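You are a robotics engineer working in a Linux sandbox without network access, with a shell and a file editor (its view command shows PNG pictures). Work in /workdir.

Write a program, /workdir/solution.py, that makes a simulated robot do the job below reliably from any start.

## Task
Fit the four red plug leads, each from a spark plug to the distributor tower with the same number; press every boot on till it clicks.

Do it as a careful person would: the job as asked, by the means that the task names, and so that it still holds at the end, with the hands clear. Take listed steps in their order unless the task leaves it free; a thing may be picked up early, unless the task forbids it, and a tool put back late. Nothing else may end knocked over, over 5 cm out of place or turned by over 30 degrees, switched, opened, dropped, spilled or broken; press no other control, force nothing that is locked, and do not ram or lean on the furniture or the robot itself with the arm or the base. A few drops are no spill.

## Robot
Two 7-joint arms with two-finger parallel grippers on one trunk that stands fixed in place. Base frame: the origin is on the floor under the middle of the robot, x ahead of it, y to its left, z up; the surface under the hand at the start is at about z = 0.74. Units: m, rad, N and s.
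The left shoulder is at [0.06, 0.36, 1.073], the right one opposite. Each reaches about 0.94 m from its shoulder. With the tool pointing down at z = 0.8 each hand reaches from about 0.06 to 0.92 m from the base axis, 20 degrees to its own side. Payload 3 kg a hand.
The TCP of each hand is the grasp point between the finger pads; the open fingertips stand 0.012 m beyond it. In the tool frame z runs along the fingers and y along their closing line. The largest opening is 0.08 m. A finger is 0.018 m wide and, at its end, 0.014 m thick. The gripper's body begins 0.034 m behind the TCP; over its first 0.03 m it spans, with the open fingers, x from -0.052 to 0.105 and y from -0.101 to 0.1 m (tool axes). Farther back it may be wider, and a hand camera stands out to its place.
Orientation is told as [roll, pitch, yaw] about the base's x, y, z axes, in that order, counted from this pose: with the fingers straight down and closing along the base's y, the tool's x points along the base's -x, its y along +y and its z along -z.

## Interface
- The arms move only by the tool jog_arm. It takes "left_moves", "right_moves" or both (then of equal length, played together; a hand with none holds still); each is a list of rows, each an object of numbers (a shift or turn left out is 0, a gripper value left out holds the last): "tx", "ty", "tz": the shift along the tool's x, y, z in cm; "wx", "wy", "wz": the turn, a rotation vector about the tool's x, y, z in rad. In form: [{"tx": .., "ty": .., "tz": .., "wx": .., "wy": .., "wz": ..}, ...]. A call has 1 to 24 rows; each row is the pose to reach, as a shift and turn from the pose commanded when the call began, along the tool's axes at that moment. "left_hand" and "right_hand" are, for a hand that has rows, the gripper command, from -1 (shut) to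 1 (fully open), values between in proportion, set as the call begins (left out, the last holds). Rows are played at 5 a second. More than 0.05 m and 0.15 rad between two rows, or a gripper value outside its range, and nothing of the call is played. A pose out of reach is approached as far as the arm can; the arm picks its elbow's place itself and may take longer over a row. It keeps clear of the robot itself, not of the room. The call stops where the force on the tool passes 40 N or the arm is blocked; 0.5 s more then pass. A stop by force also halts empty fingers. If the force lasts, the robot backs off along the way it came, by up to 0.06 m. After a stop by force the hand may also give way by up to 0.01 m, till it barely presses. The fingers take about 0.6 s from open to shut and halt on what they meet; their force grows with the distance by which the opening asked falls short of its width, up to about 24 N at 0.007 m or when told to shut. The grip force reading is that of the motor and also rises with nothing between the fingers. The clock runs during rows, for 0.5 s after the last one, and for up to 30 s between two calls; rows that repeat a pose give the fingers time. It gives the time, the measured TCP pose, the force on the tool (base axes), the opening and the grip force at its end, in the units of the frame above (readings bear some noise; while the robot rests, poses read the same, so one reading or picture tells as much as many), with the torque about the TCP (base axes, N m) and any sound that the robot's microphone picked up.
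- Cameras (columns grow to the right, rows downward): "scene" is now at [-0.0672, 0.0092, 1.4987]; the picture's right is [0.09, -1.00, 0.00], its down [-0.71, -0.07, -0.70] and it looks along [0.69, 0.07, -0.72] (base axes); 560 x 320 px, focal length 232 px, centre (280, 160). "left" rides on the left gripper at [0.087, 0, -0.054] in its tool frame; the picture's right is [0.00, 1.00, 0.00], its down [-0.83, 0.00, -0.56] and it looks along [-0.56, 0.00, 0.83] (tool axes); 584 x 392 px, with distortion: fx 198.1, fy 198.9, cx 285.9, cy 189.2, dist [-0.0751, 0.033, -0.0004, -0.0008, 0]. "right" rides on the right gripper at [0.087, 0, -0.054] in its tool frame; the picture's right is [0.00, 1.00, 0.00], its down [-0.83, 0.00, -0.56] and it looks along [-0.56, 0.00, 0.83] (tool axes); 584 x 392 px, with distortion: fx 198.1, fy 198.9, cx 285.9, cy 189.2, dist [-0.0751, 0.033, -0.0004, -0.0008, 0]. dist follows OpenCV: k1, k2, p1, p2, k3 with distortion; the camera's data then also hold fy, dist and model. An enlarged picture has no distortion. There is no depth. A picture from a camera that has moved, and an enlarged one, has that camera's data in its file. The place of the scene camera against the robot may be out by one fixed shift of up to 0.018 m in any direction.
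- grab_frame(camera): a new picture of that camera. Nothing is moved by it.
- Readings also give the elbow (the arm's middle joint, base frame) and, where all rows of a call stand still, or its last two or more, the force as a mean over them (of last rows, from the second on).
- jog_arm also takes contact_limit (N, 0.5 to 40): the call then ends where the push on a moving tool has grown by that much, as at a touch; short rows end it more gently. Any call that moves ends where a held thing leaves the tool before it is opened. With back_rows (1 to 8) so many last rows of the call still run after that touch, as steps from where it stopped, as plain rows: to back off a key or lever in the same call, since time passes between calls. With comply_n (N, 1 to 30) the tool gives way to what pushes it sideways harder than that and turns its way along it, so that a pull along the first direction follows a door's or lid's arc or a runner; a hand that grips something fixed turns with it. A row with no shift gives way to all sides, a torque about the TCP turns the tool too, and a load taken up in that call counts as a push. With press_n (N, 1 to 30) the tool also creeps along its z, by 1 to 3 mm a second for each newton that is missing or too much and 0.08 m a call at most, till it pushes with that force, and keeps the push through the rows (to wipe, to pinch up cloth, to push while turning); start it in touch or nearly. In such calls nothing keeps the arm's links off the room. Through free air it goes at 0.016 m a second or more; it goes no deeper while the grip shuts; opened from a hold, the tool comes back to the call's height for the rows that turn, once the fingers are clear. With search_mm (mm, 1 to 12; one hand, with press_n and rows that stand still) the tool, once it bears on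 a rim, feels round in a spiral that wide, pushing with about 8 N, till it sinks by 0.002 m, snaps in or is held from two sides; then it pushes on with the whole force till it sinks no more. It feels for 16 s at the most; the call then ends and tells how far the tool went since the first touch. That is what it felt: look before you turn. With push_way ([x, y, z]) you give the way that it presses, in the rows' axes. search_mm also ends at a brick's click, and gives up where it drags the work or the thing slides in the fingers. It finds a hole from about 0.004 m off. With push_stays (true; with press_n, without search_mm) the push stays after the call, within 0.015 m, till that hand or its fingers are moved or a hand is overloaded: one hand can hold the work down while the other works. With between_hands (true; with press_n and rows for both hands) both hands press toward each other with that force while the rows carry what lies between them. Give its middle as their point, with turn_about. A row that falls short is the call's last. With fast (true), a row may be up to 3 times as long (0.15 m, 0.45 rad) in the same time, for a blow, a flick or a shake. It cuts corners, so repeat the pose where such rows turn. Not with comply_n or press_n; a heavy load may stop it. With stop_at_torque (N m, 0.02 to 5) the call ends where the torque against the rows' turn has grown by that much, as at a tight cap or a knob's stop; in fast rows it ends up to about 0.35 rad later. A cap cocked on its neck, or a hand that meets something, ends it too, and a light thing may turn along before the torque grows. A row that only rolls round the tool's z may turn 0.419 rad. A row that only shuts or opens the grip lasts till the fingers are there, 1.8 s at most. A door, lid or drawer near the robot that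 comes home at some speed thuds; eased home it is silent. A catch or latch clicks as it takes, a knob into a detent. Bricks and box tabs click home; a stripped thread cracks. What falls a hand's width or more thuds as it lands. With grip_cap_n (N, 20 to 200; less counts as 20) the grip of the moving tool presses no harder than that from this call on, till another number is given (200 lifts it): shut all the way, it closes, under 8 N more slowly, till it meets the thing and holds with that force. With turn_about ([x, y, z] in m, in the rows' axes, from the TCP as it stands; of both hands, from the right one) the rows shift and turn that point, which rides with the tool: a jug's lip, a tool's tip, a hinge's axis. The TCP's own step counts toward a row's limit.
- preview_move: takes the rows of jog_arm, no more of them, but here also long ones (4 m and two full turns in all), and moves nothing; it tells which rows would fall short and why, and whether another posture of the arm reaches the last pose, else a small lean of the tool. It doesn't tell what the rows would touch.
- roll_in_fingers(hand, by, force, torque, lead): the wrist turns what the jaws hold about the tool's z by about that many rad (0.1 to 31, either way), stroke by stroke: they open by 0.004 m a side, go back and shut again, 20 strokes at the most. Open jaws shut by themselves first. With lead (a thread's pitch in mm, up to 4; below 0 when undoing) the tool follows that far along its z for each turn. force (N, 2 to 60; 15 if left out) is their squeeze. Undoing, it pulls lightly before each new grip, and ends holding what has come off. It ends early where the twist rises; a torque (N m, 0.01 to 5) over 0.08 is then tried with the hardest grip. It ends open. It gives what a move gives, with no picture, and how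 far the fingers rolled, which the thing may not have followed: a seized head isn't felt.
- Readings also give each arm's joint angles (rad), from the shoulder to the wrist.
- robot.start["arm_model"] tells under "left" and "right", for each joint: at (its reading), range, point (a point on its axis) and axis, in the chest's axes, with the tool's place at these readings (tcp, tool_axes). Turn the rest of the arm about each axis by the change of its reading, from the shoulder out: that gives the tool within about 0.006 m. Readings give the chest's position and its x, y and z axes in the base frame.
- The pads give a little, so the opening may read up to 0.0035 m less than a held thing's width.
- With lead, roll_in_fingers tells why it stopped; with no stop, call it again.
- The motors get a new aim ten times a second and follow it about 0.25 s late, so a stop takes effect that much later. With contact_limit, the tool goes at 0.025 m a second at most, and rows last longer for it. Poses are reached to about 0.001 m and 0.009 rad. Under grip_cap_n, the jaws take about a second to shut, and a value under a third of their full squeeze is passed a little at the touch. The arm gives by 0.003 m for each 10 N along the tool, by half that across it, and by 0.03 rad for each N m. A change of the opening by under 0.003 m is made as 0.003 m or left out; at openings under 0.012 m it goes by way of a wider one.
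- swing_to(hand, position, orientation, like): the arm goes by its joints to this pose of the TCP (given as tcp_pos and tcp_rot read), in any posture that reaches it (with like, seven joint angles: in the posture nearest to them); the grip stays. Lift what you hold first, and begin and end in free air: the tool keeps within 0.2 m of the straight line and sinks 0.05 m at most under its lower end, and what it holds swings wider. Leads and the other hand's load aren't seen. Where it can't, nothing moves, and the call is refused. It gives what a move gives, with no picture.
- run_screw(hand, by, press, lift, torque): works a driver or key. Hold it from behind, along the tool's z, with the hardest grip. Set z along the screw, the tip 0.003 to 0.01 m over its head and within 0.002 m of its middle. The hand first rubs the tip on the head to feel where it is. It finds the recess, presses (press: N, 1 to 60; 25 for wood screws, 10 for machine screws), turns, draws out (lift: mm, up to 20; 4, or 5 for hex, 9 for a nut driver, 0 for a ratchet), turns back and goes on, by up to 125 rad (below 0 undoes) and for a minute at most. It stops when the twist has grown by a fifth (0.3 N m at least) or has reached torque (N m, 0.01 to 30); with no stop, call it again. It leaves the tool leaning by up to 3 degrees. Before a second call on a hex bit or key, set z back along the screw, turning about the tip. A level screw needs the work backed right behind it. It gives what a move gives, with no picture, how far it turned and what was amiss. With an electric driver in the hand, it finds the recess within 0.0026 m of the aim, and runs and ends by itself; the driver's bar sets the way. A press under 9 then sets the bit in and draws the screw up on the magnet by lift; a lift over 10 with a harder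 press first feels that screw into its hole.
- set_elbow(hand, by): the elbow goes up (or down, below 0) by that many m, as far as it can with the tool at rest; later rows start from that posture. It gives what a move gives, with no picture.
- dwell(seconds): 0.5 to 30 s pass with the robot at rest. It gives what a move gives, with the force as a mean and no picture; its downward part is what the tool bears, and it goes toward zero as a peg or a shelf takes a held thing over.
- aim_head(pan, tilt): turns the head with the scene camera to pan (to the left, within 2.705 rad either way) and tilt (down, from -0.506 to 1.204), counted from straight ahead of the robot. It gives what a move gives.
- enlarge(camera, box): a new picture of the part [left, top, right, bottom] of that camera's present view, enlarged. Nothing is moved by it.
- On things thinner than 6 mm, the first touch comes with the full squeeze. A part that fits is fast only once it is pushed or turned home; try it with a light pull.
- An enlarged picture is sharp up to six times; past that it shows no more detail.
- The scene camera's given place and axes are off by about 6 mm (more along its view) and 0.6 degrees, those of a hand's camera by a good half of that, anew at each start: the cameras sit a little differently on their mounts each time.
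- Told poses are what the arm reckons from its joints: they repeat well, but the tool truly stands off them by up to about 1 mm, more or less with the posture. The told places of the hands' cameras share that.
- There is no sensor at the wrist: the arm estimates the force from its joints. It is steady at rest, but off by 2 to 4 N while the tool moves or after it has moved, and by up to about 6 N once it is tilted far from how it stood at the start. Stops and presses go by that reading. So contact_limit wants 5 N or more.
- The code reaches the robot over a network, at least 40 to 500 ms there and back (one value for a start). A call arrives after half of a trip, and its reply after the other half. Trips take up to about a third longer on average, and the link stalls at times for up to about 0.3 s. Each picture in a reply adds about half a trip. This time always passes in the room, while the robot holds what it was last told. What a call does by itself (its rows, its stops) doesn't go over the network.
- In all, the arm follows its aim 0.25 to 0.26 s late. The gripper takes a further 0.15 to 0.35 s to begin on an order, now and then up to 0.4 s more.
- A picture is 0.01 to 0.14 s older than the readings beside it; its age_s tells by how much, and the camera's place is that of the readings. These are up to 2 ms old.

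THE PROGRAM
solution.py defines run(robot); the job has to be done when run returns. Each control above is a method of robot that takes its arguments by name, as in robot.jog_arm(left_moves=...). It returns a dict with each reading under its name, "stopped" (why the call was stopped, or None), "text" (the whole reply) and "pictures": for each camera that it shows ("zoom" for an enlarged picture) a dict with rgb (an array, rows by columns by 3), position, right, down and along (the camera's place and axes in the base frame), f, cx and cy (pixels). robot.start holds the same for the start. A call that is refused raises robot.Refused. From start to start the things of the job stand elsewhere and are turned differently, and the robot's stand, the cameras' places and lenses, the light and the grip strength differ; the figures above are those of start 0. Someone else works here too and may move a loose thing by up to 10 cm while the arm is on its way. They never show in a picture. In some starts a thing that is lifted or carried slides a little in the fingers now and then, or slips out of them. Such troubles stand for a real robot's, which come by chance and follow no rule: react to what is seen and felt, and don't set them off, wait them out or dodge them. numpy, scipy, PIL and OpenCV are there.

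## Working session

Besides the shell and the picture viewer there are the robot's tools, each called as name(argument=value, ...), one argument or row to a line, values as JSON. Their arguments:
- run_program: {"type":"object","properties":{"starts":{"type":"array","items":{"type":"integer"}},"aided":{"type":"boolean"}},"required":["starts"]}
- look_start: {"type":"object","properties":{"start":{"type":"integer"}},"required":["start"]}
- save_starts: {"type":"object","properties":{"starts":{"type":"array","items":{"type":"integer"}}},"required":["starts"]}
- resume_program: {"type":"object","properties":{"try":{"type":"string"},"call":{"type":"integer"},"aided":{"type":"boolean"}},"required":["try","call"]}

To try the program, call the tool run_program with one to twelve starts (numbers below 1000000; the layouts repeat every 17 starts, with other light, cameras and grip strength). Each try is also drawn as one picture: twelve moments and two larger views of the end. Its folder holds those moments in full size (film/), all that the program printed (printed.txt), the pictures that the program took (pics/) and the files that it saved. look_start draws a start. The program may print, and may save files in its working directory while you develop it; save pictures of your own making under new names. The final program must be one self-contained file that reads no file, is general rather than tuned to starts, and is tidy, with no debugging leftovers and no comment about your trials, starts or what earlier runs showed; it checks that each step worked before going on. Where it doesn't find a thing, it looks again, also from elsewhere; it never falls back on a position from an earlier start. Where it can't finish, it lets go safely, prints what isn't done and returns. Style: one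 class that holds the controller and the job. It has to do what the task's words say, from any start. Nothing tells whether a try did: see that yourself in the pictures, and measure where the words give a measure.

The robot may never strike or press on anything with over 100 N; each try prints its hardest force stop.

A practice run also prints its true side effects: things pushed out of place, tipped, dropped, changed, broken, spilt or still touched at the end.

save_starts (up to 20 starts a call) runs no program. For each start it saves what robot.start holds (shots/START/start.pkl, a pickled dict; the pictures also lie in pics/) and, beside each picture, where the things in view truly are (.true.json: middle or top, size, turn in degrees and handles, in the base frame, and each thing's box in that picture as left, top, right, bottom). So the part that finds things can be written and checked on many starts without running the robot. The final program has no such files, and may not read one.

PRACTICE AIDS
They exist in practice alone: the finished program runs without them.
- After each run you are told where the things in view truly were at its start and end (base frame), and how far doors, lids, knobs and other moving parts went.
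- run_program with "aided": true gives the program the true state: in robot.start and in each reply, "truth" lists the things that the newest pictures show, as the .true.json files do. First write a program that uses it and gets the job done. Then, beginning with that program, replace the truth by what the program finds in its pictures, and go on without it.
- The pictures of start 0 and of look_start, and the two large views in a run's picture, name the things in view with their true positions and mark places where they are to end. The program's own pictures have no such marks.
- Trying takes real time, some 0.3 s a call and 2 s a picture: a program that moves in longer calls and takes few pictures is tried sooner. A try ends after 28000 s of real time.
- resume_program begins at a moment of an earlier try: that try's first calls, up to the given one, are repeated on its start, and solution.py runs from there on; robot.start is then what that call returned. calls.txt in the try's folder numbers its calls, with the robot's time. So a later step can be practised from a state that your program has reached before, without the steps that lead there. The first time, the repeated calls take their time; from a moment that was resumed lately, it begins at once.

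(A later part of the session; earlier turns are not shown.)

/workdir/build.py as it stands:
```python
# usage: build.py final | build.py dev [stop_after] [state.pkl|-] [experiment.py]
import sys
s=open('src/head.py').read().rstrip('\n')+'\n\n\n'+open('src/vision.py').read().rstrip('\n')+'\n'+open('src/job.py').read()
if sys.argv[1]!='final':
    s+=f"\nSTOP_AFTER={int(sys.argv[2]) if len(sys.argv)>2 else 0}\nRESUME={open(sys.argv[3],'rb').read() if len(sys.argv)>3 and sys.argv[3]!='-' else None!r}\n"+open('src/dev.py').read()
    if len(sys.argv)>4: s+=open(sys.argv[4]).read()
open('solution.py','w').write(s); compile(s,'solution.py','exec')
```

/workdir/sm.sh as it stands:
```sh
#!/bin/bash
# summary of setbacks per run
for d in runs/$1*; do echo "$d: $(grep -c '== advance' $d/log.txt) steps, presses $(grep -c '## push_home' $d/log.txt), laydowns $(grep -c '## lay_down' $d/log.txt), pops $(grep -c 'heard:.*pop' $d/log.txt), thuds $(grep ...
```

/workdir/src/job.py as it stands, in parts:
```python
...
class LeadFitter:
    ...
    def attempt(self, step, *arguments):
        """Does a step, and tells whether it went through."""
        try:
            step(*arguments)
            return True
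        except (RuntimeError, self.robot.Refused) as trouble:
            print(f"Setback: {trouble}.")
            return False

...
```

run_program(
  starts=[162,163,164,165,166,167,168,169,170,171,172,175],
)

```text
start 162: the program ran to its end; ended at 378 s after 228 calls; force stops 0; side effects: none; picture: runs/044_start162/film.png
truly, at the start (base frame, m): plug lead middle [0.459, -0.041, 0.745]; lead boot middle [0.433, 0.145, 0.749], turned 8.0 degrees; lead boot middle [0.485, -0.226, 0.749], turned -173.0 degrees; plug lead middle [0.52, -0.078, 0.745]; lead boot middle [0.515, 0.109, 0.749], turned 2.0 degrees; lead boot middle [0.524, -0.265, 0.749], turned -179.0 degrees; plug lead middle [0.628, 0.017, 0.748]; lead boot middle [0.629, 0.204, 0.749], turned 1.0 degrees; lead boot middle [0.617, -0.17, 0.75], turned -176.0 degrees; plug lead middle [0.68, -0.004, 0.75]; lead boot middle [0.665, 0.182, 0.749], turned 4.0 degrees; lead boot middle [0.681, -0.192, 0.75], turned -179.0 degrees; red tape gun middle [0.602, 0.324, 0.769], turned 10.0 degrees; caliper pad middle [0.567, -0.595, 0.78], turned -90.0 degrees; sold label middle [0.808, 0.26, 0.815], turned -90.0 degrees; caliper pad middle [0.615, -0.595, 0.78], turned -90.0 degrees
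truly, at the end (base frame, m): plug lead middle [0.724, -0.081, 0.959]; lead boot middle [0.684, -0.047, 0.863], turned -76.0 degrees; lead boot middle [0.763, -0.108, 0.856], turned -107.0 degrees; plug lead middle [0.728, -0.135, 0.957]; lead boot middle [0.684, -0.093, 0.863], turned 13.0 degrees; lead boot middle [0.763, -0.184, 0.856], turned -118.0 degrees; plug lead middle [0.703, -0.059, 0.957]; lead boot middle [0.763, -0.032, 0.857], turned -84.0 degrees; lead boot middle [0.638, -0.093, 0.863], turned -105.0 degrees; plug lead middle [0.706, -0.003, 0.954]; lead boot middle [0.763, 0.044, 0.856], turned -18.0 degrees; lead boot middle [0.638, -0.047, 0.863], turned 114.0 degrees; red tape gun middle [0.602, 0.324, 0.769], turned 10.0 degrees; sold label middle [0.808, 0.26, 0.815], turned -90.0 degrees; caliper pad middle [0.615, -0.595, 0.78], turned -90.0 degrees; caliper pad middle [0.567, -0.595, 0.78], turned -90.0 degrees
truly, parts that move: shipping carton right wall turns from 90 (shut) to 0 (open) degrees: 2 at the start, 2 to 2 on the way, 2 at the end; shipping carton right bottom flap turns from 90 (shut) to 0 (open) degrees: -0 at the start, -0 to -0 on the way, -0 at the end
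All four leads are fitted.

start 163: the program ran to its end; ended at 386 s after 206 calls; force stops 0; side effects: none; picture: runs/044_start163/film.png
truly, at the start (base frame, m): plug lead middle [0.47, 0.088, 0.745]; lead boot middle [0.475, 0.274, 0.749], turned -1.0 degrees; lead boot middle [0.463, -0.099, 0.749], turned 177.0 degrees; plug lead middle [0.518, 0.013, 0.745]; lead boot middle [0.523, 0.2, 0.749], turned -1.0 degrees; lead boot middle [0.512, -0.174, 0.749], turned 177.0 degrees; plug lead middle [0.561, 0.026, 0.745]; lead boot middle [0.561, 0.213, 0.749], turned 0.0 degrees; lead boot middle [0.561, -0.161, 0.749], turned 179.0 degrees; plug lead middle [0.603, 0.006, 0.745]; lead boot middle [0.613, 0.193, 0.751], turned -154.0 degrees; lead boot middle [0.587, -0.18, 0.751], turned -38.0 degrees; red tape gun middle [0.602, 0.424, 0.769], turned 10.0 degrees; sold label middle [0.808, 0.36, 0.815], turned -90.0 degrees; label feeder middle [0.834, 0.36, 0.777], turned -90.0 degrees; caliper pad middle [0.567, -0.495, 0.78], turned -90.0 degrees
truly, at the end (base frame, m): plug lead middle [0.723, 0.019, 0.959]; lead boot middle [0.684, 0.054, 0.863], turned -73.0 degrees; lead boot middle [0.763, -0.008, 0.857], turned -99.0 degrees; plug lead middle [0.724, -0.037, 0.958]; lead boot middle [0.684, 0.007, 0.863], turned 3.0 degrees; lead boot middle [0.763, -0.084, 0.857], turned -94.0 degrees; plug lead middle [0.702, 0.04, 0.957]; lead boot middle [0.763, 0.068, 0.856], turned -90.0 degrees; lead boot middle [0.638, 0.007, 0.863], turned -101.0 degrees; plug lead middle [0.697, 0.102, 0.955]; lead boot middle [0.763, 0.144, 0.856], turned 115.0 degrees; lead boot middle [0.638, 0.053, 0.863], turned -23.0 degrees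; red tape gun middle [0.602, 0.424, 0.769], turned 10.0 degrees; sold label middle [0.808, 0.36, 0.815], turned -90.0 degrees; caliper pad middle [0.615, -0.495, 0.78], turned -90.0 degrees; caliper pad middle [0.567, -0.495, 0.78], turned -90.0 degrees
truly, parts that move: shipping carton right wall turns from 90 (shut) to 0 (open) degrees: 2 at the start, 2 to 2 on the way, 2 at the end; shipping carton right bottom flap turns from 90 (shut) to 0 (open) degrees: -0 at the start, -0 to -0 on the way, -0 at the end
Setback: the free boot of the lead does not stand as it should.
All four leads are fitted.

start 164: the program ran to its end; ended at 450 s after 247 calls; force stops 0; side effects: none; picture: runs/044_start164/film.png
truly, at the start (base frame, m): plug lead middle [0.504, -0.148, 0.745]; lead boot middle [0.488, 0.038, 0.749], turned 5.0 degrees; lead boot middle [0.519, -0.335, 0.749], turned -176.0 degrees; plug lead middle [0.567, -0.099, 0.745]; lead boot middle [0.572, 0.088, 0.749], turned -1.0 degrees; lead boot middle [0.562, -0.286, 0.749], turned 178.0 degrees; plug lead middle [0.69, -0.136, 0.748]; lead boot middle [0.69, 0.051, 0.75], turned -173.0 degrees; lead boot middle [0.693, -0.323, 0.749], turned -1.0 degrees; plug lead middle [0.693, -0.072, 0.751]; lead boot middle [0.728, 0.111, 0.749], turned 171.0 degrees; lead boot middle [0.667, -0.258, 0.749], turned -9.0 degrees; red tape gun middle [0.652, 0.274, 0.769], turned 10.0 degrees; sold label middle [0.858, 0.21, 0.815], turned -90.0 degrees
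truly, at the end (base frame, m): plug lead middle [0.772, -0.13, 0.96]; lead boot middle [0.734, -0.096, 0.864], turned -86.0 degrees; lead boot middle [0.813, -0.158, 0.857], turned -108.0 degrees; plug lead middle [0.775, -0.184, 0.957]; lead boot middle [0.734, -0.143, 0.863], turned 10.0 degrees; lead boot middle [0.813, -0.234, 0.856], turned -100.0 degrees; plug lead middle [0.756, -0.054, 0.954]; lead boot middle [0.813, -0.006, 0.856], turned -58.0 degrees; lead boot middle [0.688, -0.097, 0.863], turned 147.0 degrees; plug lead middle [0.744, -0.109, 0.957]; lead boot middle [0.813, -0.082, 0.856], turned 171.0 degrees; lead boot middle [0.688, -0.143, 0.864], turned -5.0 degrees; red tape gun middle [0.652, 0.274, 0.769], turned 10.0 degrees; sold label middle [0.858, 0.21, 0.815], turned -90.0 degrees; caliper pad middle [0.665, -0.645, 0.78], turned -90.0 degrees; caliper pad middle [0.617, -0.645, 0.78], turned -90.0 degrees
truly, parts that move: shipping carton right wall turns from 90 (shut) to 0 (open) degrees: 2 at the start, 2 to 2 on the way, 2 at the end; shipping carton right bottom flap turns from 90 (shut) to 0 (open) degrees: -0 at the start, -0 to -0 on the way, -0 at the end
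Setback: the free boot of the lead does not stand as it should.
Setback: the free boot of the lead does not stand as it should.
All four leads are fitted.

start 165: the program ran to its end; ended at 341 s after 202 calls; force stops 0; side effects: none; picture: runs/044_start165/film.png
truly, at the start (base frame, m): plug lead middle [0.512, -0.029, 0.748]; lead boot middle [0.486, 0.154, 0.75], turned 14.0 degrees; lead boot middle [0.512, -0.216, 0.75], turned -179.0 degrees; plug lead middle [0.516, 0.04, 0.748]; lead boot middle [0.493, 0.226, 0.749], turned 3.0 degrees; lead boot middle [0.553, -0.143, 0.749], turned -165.0 degrees; plug lead middle [0.593, -0.06, 0.745]; lead boot middle [0.606, 0.127, 0.749], turned -3.0 degrees; lead boot middle [0.58, -0.247, 0.749], turned 175.0 degrees; plug lead middle [0.654, 0.034, 0.745]; lead boot middle [0.643, 0.22, 0.749], turned 4.0 degrees; lead boot middle [0.664, -0.153, 0.749], turned -178.0 degrees; caliper pad middle [0.617, -0.545, 0.78], turned -90.0 degrees; caliper pad middle [0.665, -0.545, 0.78], turned -90.0 degrees; pad shim middle [0.715, -0.545, 0.786], turned -90.0 degrees; pad shim middle [0.757, -0.545, 0.786], turned -90.0 degrees
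truly, at the end (base frame, m): plug lead middle [0.775, -0.028, 0.957]; lead boot middle [0.734, 0.003, 0.863], turned 4.0 degrees; lead boot middle [0.813, -0.058, 0.856], turned 169.0 degrees; plug lead middle [0.773, -0.092, 0.959]; lead boot middle [0.734, -0.043, 0.863], turned -78.0 degrees; lead boot middle [0.813, -0.134, 0.857], turned -21.0 degrees; plug lead middle [0.752, -0.01, 0.957]; lead boot middle [0.813, 0.018, 0.856], turned -77.0 degrees; lead boot middle [0.688, -0.043, 0.863], turned -101.0 degrees; plug lead middle [0.757, 0.046, 0.955]; lead boot middle [0.813, 0.094, 0.856], turned -65.0 degrees; lead boot middle [0.688, 0.003, 0.864], turned 148.0 degrees; red tape gun middle [0.652, 0.374, 0.769], turned 10.0 degrees; sold label middle [0.858, 0.31, 0.815], turned -90.0 degrees; caliper pad middle [0.665, -0.545, 0.78], turned -90.0 degrees; caliper pad middle [0.617, -0.545, 0.78], turned -90.0 degrees
truly, parts that move: shipping carton right wall turns from 90 (shut) to 0 (open) degrees: 2 at the start, 2 to 2 on the way, 2 at the end
Setback: the free boot of the lead does not stand as it should.
All four leads are fitted.

start 166: the program ran to its end; ended at 354 s after 211 calls; force stops 0; side effects: none; picture: runs/044_start166/film.png
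truly, at the start (base frame, m): plug lead middle [0.516, -0.025, 0.745]; lead boot middle [0.497, 0.161, 0.749], turned 6.0 degrees; lead boot middle [0.535, -0.211, 0.749], turned -175.0 degrees; plug lead middle [0.57, 0.01, 0.745]; lead boot middle [0.566, 0.197, 0.749], turned 2.0 degrees; lead boot middle [0.574, -0.177, 0.749], turned -180.0 degrees; plug lead middle [0.697, -0.027, 0.749]; lead boot middle [0.713, 0.158, 0.75], turned -176.0 degrees; lead boot middle [0.713, -0.213, 0.75], turned -12.0 degrees; plug lead middle [0.657, 0.007, 0.745]; lead boot middle [0.657, 0.194, 0.749], turned 0.0 degrees; lead boot middle [0.656, -0.18, 0.749], turned 179.0 degrees; red tape gun middle [0.652, 0.374, 0.769], turned 10.0 degrees; sold label middle [0.858, 0.31, 0.815], turned -90.0 degrees; caliper pad middle [0.617, -0.545, 0.78], turned -90.0 degrees; caliper pad middle [0.665, -0.545, 0.78], turned -90.0 degrees
truly, at the end (base frame, m): plug lead middle [0.773, -0.031, 0.959]; lead boot middle [0.734, 0.004, 0.863], turned -76.0 degrees; lead boot middle [0.813, -0.058, 0.856], turned -105.0 degrees; plug lead middle [0.777, -0.085, 0.957]; lead boot middle [0.734, -0.043, 0.863], turned 13.0 degrees; lead boot middle [0.813, -0.134, 0.856], turned -105.0 degrees; plug lead middle [0.746, 0.054, 0.954]; lead boot middle [0.813, 0.095, 0.856], turned 107.0 degrees; lead boot middle [0.688, 0.003, 0.863], turned -15.0 degrees; plug lead middle [0.754, -0.009, 0.957]; lead boot middle [0.813, 0.018, 0.856], turned -71.0 degrees; lead boot middle [0.688, -0.043, 0.864], turned -120.0 degrees; red tape gun middle [0.652, 0.374, 0.769], turned 10.0 degrees; sold label middle [0.858, 0.31, 0.815], turned -90.0 degrees; caliper pad middle [0.665, -0.545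, 0.78], turned -90.0 degrees; caliper pad middle [0.617, -0.545, 0.78], turned -90.0 degrees
truly, parts that move: shipping carton right wall turns from 90 (shut) to 0 (open) degrees: 2 at the start, 2 to 2 on the way, 2 at the end; shipping carton right bottom flap turns from 90 (shut) to 0 (open) degrees: -0 at the start, -0 to -0 on the way, -0 at the end; shipping carton right top flap turns from 90 (shut) to 0 (open) degrees: -0 at the start, -0 to -0 on the way, -0 at the end
All four leads are fitted.

start 167: the program ran to its end; ended at 419 s after 232 calls; force stops 0; side effects: none; picture: runs/044_start167/film.png
truly, at the start (base frame, m): plug lead middle [0.462, -0.027, 0.745]; lead boot middle [0.461, 0.16, 0.749], turned 1.0 degrees; lead boot middle [0.464, -0.214, 0.749], turned 180.0 degrees; plug lead middle [0.508, -0.023, 0.745]; lead boot middle [0.499, 0.164, 0.749], turned 3.0 degrees; lead boot middle [0.516, -0.21, 0.749], turned -178.0 degrees; plug lead middle [0.553, -0.054, 0.745]; lead boot middle [0.549, 0.133, 0.749], turned 2.0 degrees; lead boot middle [0.557, -0.241, 0.749], turned -180.0 degrees; plug lead middle [0.606, -0.024, 0.745]; lead boot middle [0.654, 0.155, 0.749], turned -21.0 degrees; lead boot middle [0.593, -0.21, 0.749], turned -177.0 degrees; red tape gun middle [0.602, 0.324, 0.769], turned 10.0 degrees; sold label middle [0.808, 0.26, 0.815], turned -90.0 degrees
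truly, at the end (base frame, m): plug lead middle [0.724, -0.079, 0.959]; lead boot middle [0.684, -0.046, 0.863], turned -77.0 degrees; lead boot middle [0.763, -0.108, 0.856], turned -99.0 degrees; plug lead middle [0.703, -0.058, 0.957]; lead boot middle [0.763, -0.031, 0.856], turned -81.0 degrees; lead boot middle [0.638, -0.093, 0.863], turned -122.0 degrees; plug lead middle [0.726, -0.134, 0.957]; lead boot middle [0.684, -0.093, 0.863], turned 14.0 degrees; lead boot middle [0.763, -0.184, 0.856], turned -110.0 degrees; plug lead middle [0.706, -0.004, 0.955]; lead boot middle [0.763, 0.044, 0.856], turned -78.0 degrees; lead boot middle [0.638, -0.047, 0.864], turned 153.0 degrees; red tape gun middle [0.602, 0.324, 0.769], turned 10.0 degrees; sold label middle [0.808, 0.26, 0.815], turned -90.0 degrees; caliper pad middle [0.615, -0.595, 0.78], turned -90.0 degrees; caliper pad middle [0.567, -0.595, 0.78], turned -90.0 degrees
truly, parts that move: shipping carton right wall turns from 90 (shut) to 0 (open) degrees: 2 at the start, 2 to 2 on the way, 2 at the end; shipping carton right bottom flap turns from 90 (shut) to 0 (open) degrees: -0 at the start, -0 to -0 on the way, -0 at the end; shipping carton right top flap turns from 90 (shut) to 0 (open) degrees: -0 at the start, -0 to -0 on the way, -0 at the end
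Setback: the free boot of the lead does not stand as it should.
Setback: the free boot of the lead does not stand as it should.
All four leads are fitted.

start 168: the program ran to its end; ended at 374 s after 217 calls; force stops 0; side effects: none; picture: runs/044_start168/film.png
truly, at the start (base frame, m): plug lead middle [0.459, -0.005, 0.745]; lead boot middle [0.433, 0.18, 0.749], turned 8.0 degrees; lead boot middle [0.484, -0.191, 0.749], turned -173.0 degrees; plug lead middle [0.528, 0.102, 0.745]; lead boot middle [0.528, 0.288, 0.749], turned 2.0 degrees; lead boot middle [0.508, -0.084, 0.749], turned 170.0 degrees; plug lead middle [0.533, 0.124, 0.752]; lead boot middle [0.548, 0.31, 0.749], turned -12.0 degrees; lead boot middle [0.544, -0.062, 0.75], turned -171.0 degrees; plug lead middle [0.566, 0.054, 0.747]; lead boot middle [0.662, 0.212, 0.75], turned -47.0 degrees; lead boot middle [0.522, -0.124, 0.751], turned -172.0 degrees; sold label middle [0.808, 0.36, 0.815], turned -90.0 degrees; red tape gun middle [0.602, 0.424, 0.769], turned 10.0 degrees; label feeder middle [0.834, 0.36, 0.777], turned -90.0 degrees; caliper pad middle [0.567, -0.495, 0.78], turned -90.0 degrees
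truly, at the end (base frame, m): plug lead middle [0.723, 0.019, 0.959]; lead boot middle [0.684, 0.054, 0.864], turned -82.0 degrees; lead boot middle [0.763, -0.008, 0.856], turned -118.0 degrees; plug lead middle [0.705, 0.097, 0.955]; lead boot middle [0.763, 0.144, 0.856], turned -98.0 degrees; lead boot middle [0.638, 0.053, 0.863], turned 169.0 degrees; plug lead middle [0.696, 0.041, 0.956]; lead boot middle [0.763, 0.068, 0.856], turned 116.0 degrees; lead boot middle [0.638, 0.007, 0.864], turned 54.0 degrees; plug lead middle [0.723, -0.043, 0.957]; lead boot middle [0.684, 0.007, 0.864], turned 167.0 degrees; lead boot middle [0.763, -0.084, 0.856], turned 110.0 degrees; red tape gun middle [0.602, 0.424, 0.769], turned 10.0 degrees; sold label middle [0.808, 0.36, 0.815], turned -90.0 degrees; caliper pad middle [0.615, -0.495, 0.78], turned -90.0 degrees; caliper pad middle [0.567, -0.495, 0.78], turned -90.0 degrees
truly, parts that move: shipping carton right wall turns from 90 (shut) to 0 (open) degrees: 2 at the start, 2 to 2 on the way, 2 at the end; shipping carton right top flap turns from 90 (shut) to 0 (open) degrees: -0 at the start, -0 to -0 on the way, -0 at the end
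Setback: the fingers did not get the boot.
All four leads are fitted.

start 169: the program ran to its end; ended at 350 s after 207 calls; force stops 0; side effects: none; picture: runs/044_start169/film.png
truly, at the start (base frame, m): plug lead middle [0.491, -0.034, 0.745]; lead boot middle [0.495, 0.153, 0.749], turned -1.0 degrees; lead boot middle [0.486, -0.221, 0.749], turned 178.0 degrees; plug lead middle [0.544, -0.06, 0.745]; lead boot middle [0.559, 0.127, 0.749], turned -4.0 degrees; lead boot middle [0.529, -0.246, 0.749], turned 175.0 degrees; plug lead middle [0.59, 0.007, 0.745]; lead boot middle [0.573, 0.193, 0.749], turned 6.0 degrees; lead boot middle [0.606, -0.179, 0.749], turned -176.0 degrees; plug lead middle [0.641, -0.025, 0.745]; lead boot middle [0.633, 0.162, 0.749], turned 3.0 degrees; lead boot middle [0.649, -0.212, 0.749], turned -178.0 degrees; red tape gun middle [0.652, 0.374, 0.769], turned 10.0 degrees; sold label middle [0.858, 0.31, 0.815], turned -90.0 degrees; label feeder middle [0.884, 0.31, 0.777], turned -90.0 degrees; caliper pad middle [0.617, -0.545, 0.78], turned -90.0 degrees
truly, at the end (base frame, m): plug lead middle [0.773, -0.031, 0.959]; lead boot middle [0.734, 0.003, 0.863], turned -79.0 degrees; lead boot middle [0.813, -0.058, 0.856], turned -104.0 degrees; plug lead middle [0.776, -0.086, 0.958]; lead boot middle [0.734, -0.043, 0.863], turned 10.0 degrees; lead boot middle [0.813, -0.134, 0.856], turned -97.0 degrees; plug lead middle [0.752, -0.011, 0.957]; lead boot middle [0.813, 0.018, 0.856], turned -81.0 degrees; lead boot middle [0.688, -0.043, 0.863], turned -111.0 degrees; plug lead middle [0.755, 0.048, 0.955]; lead boot middle [0.813, 0.094, 0.856], turned -82.0 degrees; lead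 boot middle [0.688, 0.003, 0.863], turned 175.0 degrees; red tape gun middle [0.652, 0.374, 0.769], turned 10.0 degrees; sold label middle [0.858, 0.31, 0.815], turned -90.0 degrees; caliper pad middle [0.665, -0.545, 0.78], turned -90.0 degrees; caliper pad middle [0.617, -0.545, 0.78], turned -90.0 degrees
truly, parts that move: shipping carton right wall turns from 90 (shut) to 0 (open) degrees: 2 at the start, 2 to 2 on the way, 2 at the end; shipping carton right bottom flap turns from 90 (shut) to 0 (open) degrees: -0 at the start, -0 to -0 on the way, -0 at the end; shipping carton right top flap turns from 90 (shut) to 0 (open) degrees: -0 at the start, -0 to -0 on the way, -0 at the end
Setback: the free boot of the lead does not stand as it should.
All four leads are fitted.

start 170: the program ran to its end; ended at 362 s after 212 calls; force stops 0; side effects: none; picture: runs/044_start170/film.png
truly, at the start (base frame, m): plug lead middle [0.461, 0.014, 0.745]; lead boot middle [0.436, 0.199, 0.749], turned 8.0 degrees; lead boot middle [0.486, -0.172, 0.749], turned -173.0 degrees; plug lead middle [0.619, 0.106, 0.745]; lead boot middle [0.62, 0.293, 0.749], turned 2.0 degrees; lead boot middle [0.619, -0.081, 0.749], turned 179.0 degrees; plug lead middle [0.547, 0.013, 0.745]; lead boot middle [0.549, 0.2, 0.749], turned 0.0 degrees; lead boot middle [0.544, -0.174, 0.749], turned 178.0 degrees; plug lead middle [0.637, 0.014, 0.749]; lead boot middle [0.633, 0.201, 0.75], turned -169.0 degrees; lead boot middle [0.642, -0.174, 0.749], turned 1.0 degrees; red tape gun middle [0.602, 0.424, 0.769], turned 10.0 degrees; sold label middle [0.808, 0.36, 0.815], turned -90.0 degrees; shipping carton right bottom flap middle [0.493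, 0.625, 0.745], turned to -0.0 degrees (shut 90.0, open 0.0)
truly, at the end (base frame, m): plug lead middle [0.724, 0.019, 0.959]; lead boot middle [0.684, 0.054, 0.863], turned -76.0 degrees; lead boot middle [0.763, -0.008, 0.856], turned -117.0 degrees; plug lead middle [0.703, 0.041, 0.957]; lead boot middle [0.763, 0.069, 0.856], turned -74.0 degrees; lead boot middle [0.638, 0.007, 0.863], turned -116.0 degrees; plug lead middle [0.725, -0.034, 0.958]; lead boot middle [0.684, 0.007, 0.863], turned 4.0 degrees; lead boot middle [0.763, -0.084, 0.857], turned -96.0 degrees; plug lead middle [0.706, 0.098, 0.954]; lead boot middle [0.763, 0.144, 0.856], turned -61.0 degrees; lead boot middle [0.638, 0.054, 0.863], turned 147.0 degrees; red tape gun middle [0.602, 0.424, 0.769], turned 10.0 degrees; sold label middle [0.808, 0.36, 0.815], turned -90.0 degrees; caliper pad middle [0.615, -0.495, 0.78], turned -90.0 degrees; caliper pad middle [0.567, -0.495, 0.78], turned -90.0 degrees
truly, parts that move: shipping carton right bottom flap turns from 90 (shut) to 0 (open) degrees: -0 at the start, -0 to -0 on the way, -0 at the end; shipping carton right wall turns from 90 (shut) to 0 (open) degrees: 2 at the start, 2 to 2 on the way, 2 at the end; shipping carton right top flap turns from 90 (shut) to 0 (open) degrees: -0 at the start, -0 to -0 on the way, -0 at the end
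All four leads are fitted.

start 171: the program ran to its end; ended at 361 s after 220 calls; force stops 0; side effects: none; picture: runs/044_start171/film.png
truly, at the start (base frame, m): plug lead middle [0.501, -0.019, 0.745]; lead boot middle [0.52, 0.167, 0.749], turned -5.0 degrees; lead boot middle [0.482, -0.205, 0.749], turned 173.0 degrees; plug lead middle [0.614, 0.057, 0.745]; lead boot middle [0.643, 0.241, 0.749], turned -5.0 degrees; lead boot middle [0.582, -0.127, 0.749], turned 171.0 degrees; plug lead middle [0.603, -0.039, 0.748]; lead boot middle [0.573, 0.144, 0.749], turned 12.0 degrees; lead boot middle [0.602, -0.226, 0.749], turned 177.0 degrees; plug lead middle [0.667, 0.037, 0.745]; lead boot middle [0.726, 0.215, 0.749], turned -22.0 degrees; lead boot middle [0.627, -0.145, 0.749], turned 170.0 degrees; caliper pad middle [0.617, -0.545, 0.78], turned -90.0 degrees; caliper pad middle [0.665, -0.545, 0.78], turned -90.0 degrees; pad shim middle [0.715, -0.545, 0.786], turned -90.0 degrees; red tape gun middle [0.652, 0.374, 0.769], turned 10.0 degrees
truly, at the end (base frame, m): plug lead middle [0.773, -0.031, 0.959]; lead boot middle [0.734, 0.004, 0.863], turned -81.0 degrees; lead boot middle [0.813, -0.058, 0.856], turned -97.0 degrees; plug lead middle [0.754, -0.01, 0.957]; lead boot middle [0.813, 0.018, 0.856], turned -81.0 degrees; lead boot middle [0.688, -0.043, 0.863], turned -132.0 degrees; plug lead middle [0.776, -0.084, 0.957]; lead boot middle [0.734, -0.043, 0.863], turned 66.0 degrees; lead boot middle [0.813, -0.134, 0.856], turned -155.0 degrees; plug lead middle [0.755, 0.047, 0.954]; lead boot middle [0.813, 0.094, 0.856], turned -76.0 degrees; lead boot middle [0.688, 0.003, 0.863], turned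 151.0 degrees; red tape gun middle [0.652, 0.374, 0.769], turned 10.0 degrees; sold label middle [0.858, 0.31, 0.815], turned -90.0 degrees; caliper pad middle [0.665, -0.545, 0.78], turned -90.0 degrees; caliper pad middle [0.617, -0.545, 0.78], turned -90.0 degrees
truly, parts that move: shipping carton right wall turns from 90 (shut) to 0 (open) degrees: 2 at the start, 2 to 2 on the way, 2 at the end
Setback: the free boot of the lead does not stand as it should.
All four leads are fitted.

start 172: the program ran to its end; ended at 361 s after 211 calls; force stops 0; side effects: none; picture: runs/044_start172/film.png
truly, at the start (base frame, m): plug lead middle [0.509, 0.017, 0.745]; lead boot middle [0.533, 0.202, 0.749], turned -7.0 degrees; lead boot middle [0.485, -0.169, 0.749], turned 172.0 degrees; plug lead middle [0.56, -0.052, 0.745]; lead boot middle [0.569, 0.135, 0.749], turned -2.0 degrees; lead boot middle [0.551, -0.239, 0.749], turned 176.0 degrees; plug lead middle [0.611, -0.024, 0.745]; lead boot middle [0.611, 0.163, 0.749], turned 0.0 degrees; lead boot middle [0.611, -0.211, 0.749], turned 179.0 degrees; plug lead middle [0.696, 0.024, 0.749]; lead boot middle [0.711, 0.21, 0.75], turned 176.0 degrees; lead boot middle [0.702, -0.163, 0.749], turned 3.0 degrees; red tape gun middle [0.652, 0.374, 0.769], turned 10.0 degrees
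truly, at the end (base frame, m): plug lead middle [0.773, -0.03, 0.959]; lead boot middle [0.734, 0.004, 0.863], turned -81.0 degrees; lead boot middle [0.813, -0.058, 0.856], turned -99.0 degrees; plug lead middle [0.776, -0.084, 0.958]; lead boot middle [0.734, -0.043, 0.863], turned 10.0 degrees; lead boot middle [0.813, -0.134, 0.856], turned -98.0 degrees; plug lead middle [0.752, -0.01, 0.957]; lead boot middle [0.813, 0.018, 0.856], turned -87.0 degrees; lead boot middle [0.688, -0.043, 0.863], turned -103.0 degrees; plug lead middle [0.747, 0.052, 0.956]; lead boot middle [0.813, 0.094, 0.856], turned 167.0 degrees; lead boot middle [0.688, 0.003, 0.864], turned -73.0 degrees; red tape gun middle [0.652, 0.374, 0.769], turned 10.0 degrees; sold label middle [0.858, 0.31, 0.815], turned -90.0 degrees; caliper pad middle [0.665, -0.545, 0.78], turned -90.0 degrees; caliper pad middle [0.617, -0.545, 0.78], turned -90.0 degrees
truly, parts that move: shipping carton right wall turns from 90 (shut) to 0 (open) degrees: 2 at the start, 2 to 2 on the way, 2 at the end
All four leads are fitted.

start 175: the program ran to its end; ended at 329 s after 196 calls; force stops 0; side effects: none; picture: runs/044_start175/film.png
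truly, at the start (base frame, m): plug lead middle [0.533, -0.005, 0.745]; lead boot middle [0.534, 0.182, 0.749], turned 0.0 degrees; lead boot middle [0.531, -0.192, 0.749], turned 179.0 degrees; plug lead middle [0.574, -0.012, 0.745]; lead boot middle [0.574, 0.175, 0.749], turned 0.0 degrees; lead boot middle [0.574, -0.199, 0.749], turned 179.0 degrees; plug lead middle [0.611, -0.024, 0.745]; lead boot middle [0.611, 0.163, 0.749], turned 0.0 degrees; lead boot middle [0.611, -0.211, 0.749], turned 179.0 degrees; plug lead middle [0.662, 0.014, 0.745]; lead boot middle [0.69, 0.199, 0.749], turned -12.0 degrees; lead boot middle [0.65, -0.172, 0.749], turned 178.0 degrees; red tape gun middle [0.652, 0.374, 0.769], turned 10.0 degrees; caliper pad middle [0.617, -0.545, 0.78], turned -90.0 degrees; caliper pad middle [0.665, -0.545, 0.78], turned -90.0 degrees; pad shim middle [0.715, -0.545, 0.786], turned -90.0 degrees
truly, at the end (base frame, m): plug lead middle [0.774, -0.029, 0.959]; lead boot middle [0.734, 0.003, 0.863], turned -87.0 degrees; lead boot middle [0.813, -0.058, 0.856], turned -98.0 degrees; plug lead middle [0.753, -0.009, 0.957]; lead boot middle [0.813, 0.018, 0.856], turned -87.0 degrees; lead boot middle [0.688, -0.043, 0.863], turned -104.0 degrees; plug lead middle [0.757, 0.046, 0.955]; lead boot middle [0.813, 0.094, 0.856], turned -67.0 degrees; lead boot middle [0.688, 0.003, 0.864], turned 159.0 degrees; plug lead middle [0.776, -0.084, 0.957]; lead boot middle [0.734, -0.043, 0.863], turned 22.0 degrees; lead boot middle [0.813, -0.134, 0.856], turned -114.0 degrees; red tape gun middle [0.652, 0.374, 0.769], turned 10.0 degrees; sold label middle [0.858, 0.31, 0.815], turned -90.0 degrees; caliper pad middle [0.665, -0.545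, 0.78], turned -90.0 degrees; caliper pad middle [0.617, -0.545, 0.78], turned -90.0 degrees
truly, parts that move: shipping carton right wall turns from 90 (shut) to 0 (open) degrees: 2 at the start, 2 to 2 on the way, 2 at the end; shipping carton right bottom flap turns from 90 (shut) to 0 (open) degrees: -0 at the start, -0 to -0 on the way, -0 at the end; shipping carton right top flap turns from 90 (shut) to 0 (open) degrees: -0 at the start, -0 to -0 on the way, -0 at the end
All four leads are fitted.
```

```bash
cd /workdir && ./sm.sh 044
```

```text
runs/044_start162: 16 steps, presses 8, laydowns 2, pops 0, thuds 0, minlean 42.9
runs/044_start163: 13 steps, presses 8, laydowns 0, pops 0, thuds 0, minlean 31.1
  !! take_far_boot RuntimeError('the free boot of the lead does not stand as it should')
runs/044_start164: 18 steps, presses 8, laydowns 2, pops 0, thuds 0, minlean 35.7
  !! take_far_boot RuntimeError('the free boot of the lead does not stand as it should')
  !! take_far_boot RuntimeError('the free boot of the lead does not stand as it should')
runs/044_start165: 13 steps, presses 8, laydowns 0, pops 0, thuds 0, minlean 40.9
  !! take_far_boot RuntimeError('the free boot of the lead does not stand as it should')
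runs/044_start166: 14 steps, presses 8, laydowns 1, pops 0, thuds 0, minlean 34.2
runs/044_start167: 16 steps, presses 8, laydowns 1, pops 0, thuds 0, minlean 42.0
  !! take_far_boot RuntimeError('the free boot of the lead does not stand as it should')
  !! take_far_boot RuntimeError('the free boot of the lead does not stand as it should')
runs/044_start168: 15 steps, presses 8, laydowns 1, pops 0, thuds 0, minlean 37.8
  !! take_boot RuntimeError('the fingers did not get the boot')
runs/044_start169: 13 steps, presses 8, laydowns 0, pops 0, thuds 0, minlean 41.4
  !! take_far_boot RuntimeError('the free boot of the lead does not stand as it should')
runs/044_start170: 14 steps, presses 8, laydowns 1, pops 0, thuds 0, minlean 41.7
runs/044_start171: 15 steps, presses 8, laydowns 1, pops 0, thuds 0, minlean 42.2
  !! take_far_boot RuntimeError('the free boot of the lead does not stand as it should')
runs/044_start172: 14 steps, presses 8, laydowns 1, pops 0, thuds 0, minlean 40.7
runs/044_start175: 12 steps, presses 8, laydowns 0, pops 0, thuds 0, minlean 40.8
```

```bash
cd /workdir && sed -i 's/except (RuntimeError, self.robot.Refused) as trouble:/except (RuntimeError, ValueError, self.robot.Refused) as trouble:/' src/job.py && rm -rf src_044 && cp -r src src_044 && python3 build.py final
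awk 'length>120 {print FILENAME": "FNR}' solution.py; wc -l solution.py; python3 - <<'EOF'
import ast,re,collections
s=open('/workdir/solution.py').read(); t=ast.parse(s)
names=set()
for n in ast.walk(t):
    if isinstance(n,(ast.FunctionDef,ast.ClassDef)): names.add(n.name)
    if isinstance(n,ast.Name) and isinstance(n.ctx,ast.Store): names.add(n.id)
    if isinstance(n,ast.Attribute) and isinstance(n.ctx,ast.Store): names.add(n.attr)
    if isinstance(n,ast.alias): names.add(n.asname or n.name)
    if isinstance(n,ast.arg): names.add(n.arg)
c=collections.Counter(re.findall(r'\w+',s))
print('once:',[n for n in names if c[n]<2])
for f in ast.walk(t):
    if isinstance(f,ast.FunctionDef):
        st={n.id for n in ast.walk(f) if isinstance(n,ast.Name) and isinstance(n.ctx,ast.Store)}|{a.arg for a in f.args.args}
        ld={n.id for n in ast.walk(f) if isinstance(n,ast.Name) and isinstance(n.ctx,ast.Load)}
        if st-ld-{'_'}: print(f.name,st-ld-{'_'})
print([n.name for n in t.body if isinstance(n,ast.ClassDef)])
EOF
grep -n -i -E 'open\(|pickle|truth|debug|trial|start [0-9]|run [0-9]|print\(' solution.py; grep -n '#' solution.py | grep -v -- '-----' | cut -c1-150
```

```text
1071 solution.py
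once: ['__init__']
['LeadFitter']
1060:            print(f"Setback: {trouble}.")
1067:        print(f"Not fitted: leads {left}." if left else "All four leads are fitted.")
13:HANDS = {"left": 1, "right": -1}                # the side of each hand along the base's y
15:TOOL_DOWN = np.diag([-1.0, 1.0, -1.0])          # the tool's axes at orientation [0, 0, 0]
16:ELBOW_OUT = [-1.3, 0.9, 1.5, 2.1, -0.9, 1.2, -0.8]  # a posture of either arm with its elbow out
17:SHOULDER = np.array([0.06, 0.36])               # of the left arm, seen from above
19:ARM_STIFFNESS = 2800                            # N/m
20:MOST_STEPS, MOST_SETBACKS = 80, 9               # in all, and in a row
21:MOST_LANDINGS = 5                               # failed ones, before a lead is laid down and taken anew
23:# A lead. A boot's profile lists (distance from its mouth, radius); its spans are the stretches in sight.
28:GRIP_STATION = 0.025                            # the fingers hold a boot this far behind its mouth
29:LEAN = 45                                       # and lean this many degrees toward its cord
30:GRASP_LEANS = {LEAN: 0, 15: 0.004, 0: 0.0045, -15: 0.005, -30: 0.015}   # each with the room (m) that it has to gain
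31:GRASP_SKEWS = 0, 15, -15, 30, -30               # the fingers turn a boot straight as they shut
32:RELEASE = 0.027                                 # the opening at which they leave a boot
33:# The held boot's way (beside, above, dip) that stands the free one on a spot. It dips little
34:# till the cord is taut, since a slack arch of cord would flop over sideways.
36:LANDING_REACH = 0.78                            # from the holding arm's shoulder to the spot
38:# The engine, from the middle of the labels on the distributor cap; x points toward the plugs.
49:# The cylinder head with its board, top edge and valve cover, as round bars along y (x, half length, z, radius).
54:SEAT_DEPTH = 0.02                               # a seated boot's mouth lies this far under the tip
56:# The numbers 1 to 4 as 9 rows of 6 ink shades.
62:# The gripper without its fingers, as boxes (least and greatest corner) in the tool's frame.
485:        self.pairs = {}                         # number: (plug, tower)
486:        self.holds = {}                         # hand: the boot that it holds, in the tool's frame
487:        self.seated = {}                        # post: the hand and the tool's pose that fitted it
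488:        self.missed = []                        # places where a grasp or a landing came to nothing
489:        self.popped = False                     # a fitted boot was heard to come off
490:        self.setbacks = 0                       # steps in a row that did not go through
569:            with suppress(self.robot.Refused):  # the present posture will do till the next time
836:        self.now = self.robot.dwell(seconds=4)  # for the lead to stop swinging
844:        self.now = self.robot.dwell(seconds=1.5)    # for the boot to settle
863:        floors = (BENCH, BENCH + 2 * CORD_RADIUS)[:len(pics)]       # it takes two views to tell the height
864:        headings = bearing(-outward) + np.arange(-18, 19, 6)        # turned more, it looks like one that lies flat
918:        if abs(azimuths[0]) > 150:              # a low elbow keeps the wrist off its stops as the hand comes round
```

```bash
cd /workdir && ls -la && wc -l solution.py && python3 -c "import ast;ast.parse(open('solution.py').read());print('ok')" && head -40 solution.py && grep -n "open(\|truth\|pickle\|imwrite\|\.save(" solution.py
```

```text
total 280
drwxr-xr-x  14 agent agent  4096 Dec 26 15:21 .
drwxr-xr-x  22 root  root   4096 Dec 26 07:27 ..
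-rw-r--r--   1 agent agent  2282 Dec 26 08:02 ba.py
-rw-r--r--   1 agent agent  3823 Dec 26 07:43 base.py
-rw-r--r--   1 agent agent   548 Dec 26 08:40 build.py
-rw-r--r--   1 agent agent  1113 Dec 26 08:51 devlib.py
drwxr-xr-x   2 agent agent  4096 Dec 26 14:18 exp
-rw-r--r--   1 agent agent  1176 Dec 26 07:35 geo.py
-rw-r--r--   1 agent agent  1082 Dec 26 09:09 kin.py
-rwxr-xr-x   1 agent agent   361 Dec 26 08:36 lg.sh
-rw-r--r--   1 agent agent   161 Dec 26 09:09 lib.py
-rw-r--r--   1 agent agent   718 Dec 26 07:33 mont.py
drwxr-xr-x   2 agent agent  4096 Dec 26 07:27 pics
-rw-r--r--   1 agent agent   727 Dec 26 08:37 pk.py
-rw-r--r--   1 agent agent   318 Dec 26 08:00 rect.py
drwxr-xr-x 120 agent agent  4096 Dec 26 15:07 runs
drwxr-xr-x  19 agent agent  4096 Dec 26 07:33 shots
-rwxr-xr-x   1 agent agent   482 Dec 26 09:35 sm.sh
-rw-r--r--   1 agent agent 56638 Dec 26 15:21 solution.py
drwxr-xr-x   2 agent agent  4096 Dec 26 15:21 src
drwxr-xr-x   2 agent agent  4096 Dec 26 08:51 src_011
drwxr-xr-x   2 agent agent  4096 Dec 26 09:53 src_018
drwxr-xr-x   2 agent agent  4096 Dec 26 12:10 src_030
drwxr-xr-x   2 agent agent  4096 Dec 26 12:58 src_036
drwxr-xr-x   2 agent agent  4096 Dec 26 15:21 src_044
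drwxr-xr-x   3 agent agent  4096 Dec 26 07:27 start0
-rw-r--r--   1 agent agent   844 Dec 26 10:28 swivel.py
-rw-r--r--   1 agent agent  1238 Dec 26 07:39 t1.py
-rw-r--r--   1 agent agent  1006 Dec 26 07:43 t2.py
-rw-r--r--   1 agent agent  1499 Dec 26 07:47 t3.py
-rw-r--r--   1 agent agent   733 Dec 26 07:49 t4.py
-rw-r--r--   1 agent agent  1211 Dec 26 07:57 t5.py
-rw-r--r--   1 agent agent  1556 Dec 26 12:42 t_az.py
-rw-r--r--   1 agent agent   864 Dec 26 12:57 t_bare.py
-rw-r--r--   1 agent agent  1144 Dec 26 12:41 t_eng.py
-rw-r--r--   1 agent agent  2008 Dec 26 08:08 t_glyph.py
-rw-r--r--   1 agent agent  1693 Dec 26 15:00 t_gross.py
-rw-r--r--   1 agent agent  1395 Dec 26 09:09 t_hold.py
-rw-r--r--   1 agent agent   346 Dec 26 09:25 t_hold2.py
-rw-r--r--   1 agent agent   448 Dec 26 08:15 t_lab.py
-rw-r--r--   1 agent agent  1473 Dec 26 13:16 t_land.py
-rw-r--r--   1 agent agent   556 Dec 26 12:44 t_map.py
-rw-r--r--   1 agent agent   769 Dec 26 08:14 t_ov.py
-rw-r--r--   1 agent agent   503 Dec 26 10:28 t_park.py
-rw-r--r--   1 agent agent   618 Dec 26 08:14 t_plan.py
-rw-r--r--   1 agent agent  1749 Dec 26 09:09 t_reach.py
-rw-r--r--   1 agent agent  1810 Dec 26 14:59 t_rej.py
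-rw-r--r--   1 agent agent  1674 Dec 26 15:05 t_rej2.py
-rw-r--r--   1 agent agent   723 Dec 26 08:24 t_sl.py
-rw-r--r--   1 agent agent   867 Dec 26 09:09 t_sl2.py
-rw-r--r--   1 agent agent  2205 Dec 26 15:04 t_slant.py
-rw-r--r--   1 agent agent   987 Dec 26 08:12 t_survey.py
-rw-r--r--   1 agent agent  1606 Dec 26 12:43 t_tail.py
-rw-r--r--   1 agent agent   828 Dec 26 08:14 t_tri.py
drwxr-xr-x   2 agent agent  4096 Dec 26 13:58 v
-rw-r--r--   1 agent agent   280 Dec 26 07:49 zm.py
1071 solution.py
ok
"""Fits four plug leads, each between a spark plug and the distributor tower with its number."""

from contextlib import suppress
from itertools import product
from types import SimpleNamespace as Item

import cv2
import numpy as np
from scipy.optimize import linear_sum_assignment
from scipy.spatial.transform import Rotation

UP = np.array([0.0, 0.0, 1.0])
HANDS = {"left": 1, "right": -1}                # the side of each hand along the base's y
OTHER = {"left": "right", "right": "left"}
TOOL_DOWN = np.diag([-1.0, 1.0, -1.0])          # the tool's axes at orientation [0, 0, 0]
ELBOW_OUT = [-1.3, 0.9, 1.5, 2.1, -0.9, 1.2, -0.8]  # a posture of either arm with its elbow out
SHOULDER = np.array([0.06, 0.36])               # of the left arm, seen from above
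BENCH = 0.74
ARM_STIFFNESS = 2800                            # N/m
MOST_STEPS, MOST_SETBACKS = 80, 9               # in all, and in a row
MOST_LANDINGS = 5                               # failed ones, before a lead is laid down and taken anew

# A lead. A boot's profile lists (distance from its mouth, radius); its spans are the stretches in sight.
BOOT_RADIUS, BOOT_LENGTH, CORD_RADIUS = 0.0095, 0.048, 0.0035
BOOT = Item(profile=np.array([[0, BOOT_RADIUS], [0.038, BOOT_RADIUS], [BOOT_LENGTH, 0.0055]]),
            spans=[(0.001, 0.037), (0.04, 0.047)])
HELD_BOOT = Item(**{**vars(BOOT), "spans": [(0.001, 0.012), (0.04, 0.047)]})
GRIP_STATION = 0.025                            # the fingers hold a boot this far behind its mouth
LEAN = 45                                       # and lean this many degrees toward its cord
GRASP_LEANS = {LEAN: 0, 15: 0.004, 0: 0.0045, -15: 0.005, -30: 0.015}   # each with the room (m) that it has to gain
GRASP_SKEWS = 0, 15, -15, 30, -30               # the fingers turn a boot straight as they shut
RELEASE = 0.027                                 # the opening at which they leave a boot
# The held boot's way (beside, above, dip) that stands the free one on a spot. It dips little
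# till the cord is taut, since a slack arch of cord would flop over sideways.
LANDING = ((0.15, 0.335, 15), (0.315, 0.2, 15), (0.335, 0.16, 35))
LANDING_REACH = 0.78                            # from the holding arm's shoulder to the spot

# The engine, from the middle of the labels on the distributor cap; x points toward the plugs.
CAP_HEIGHT = 0.0935
CAP_TOP = BENCH + CAP_HEIGHT
```

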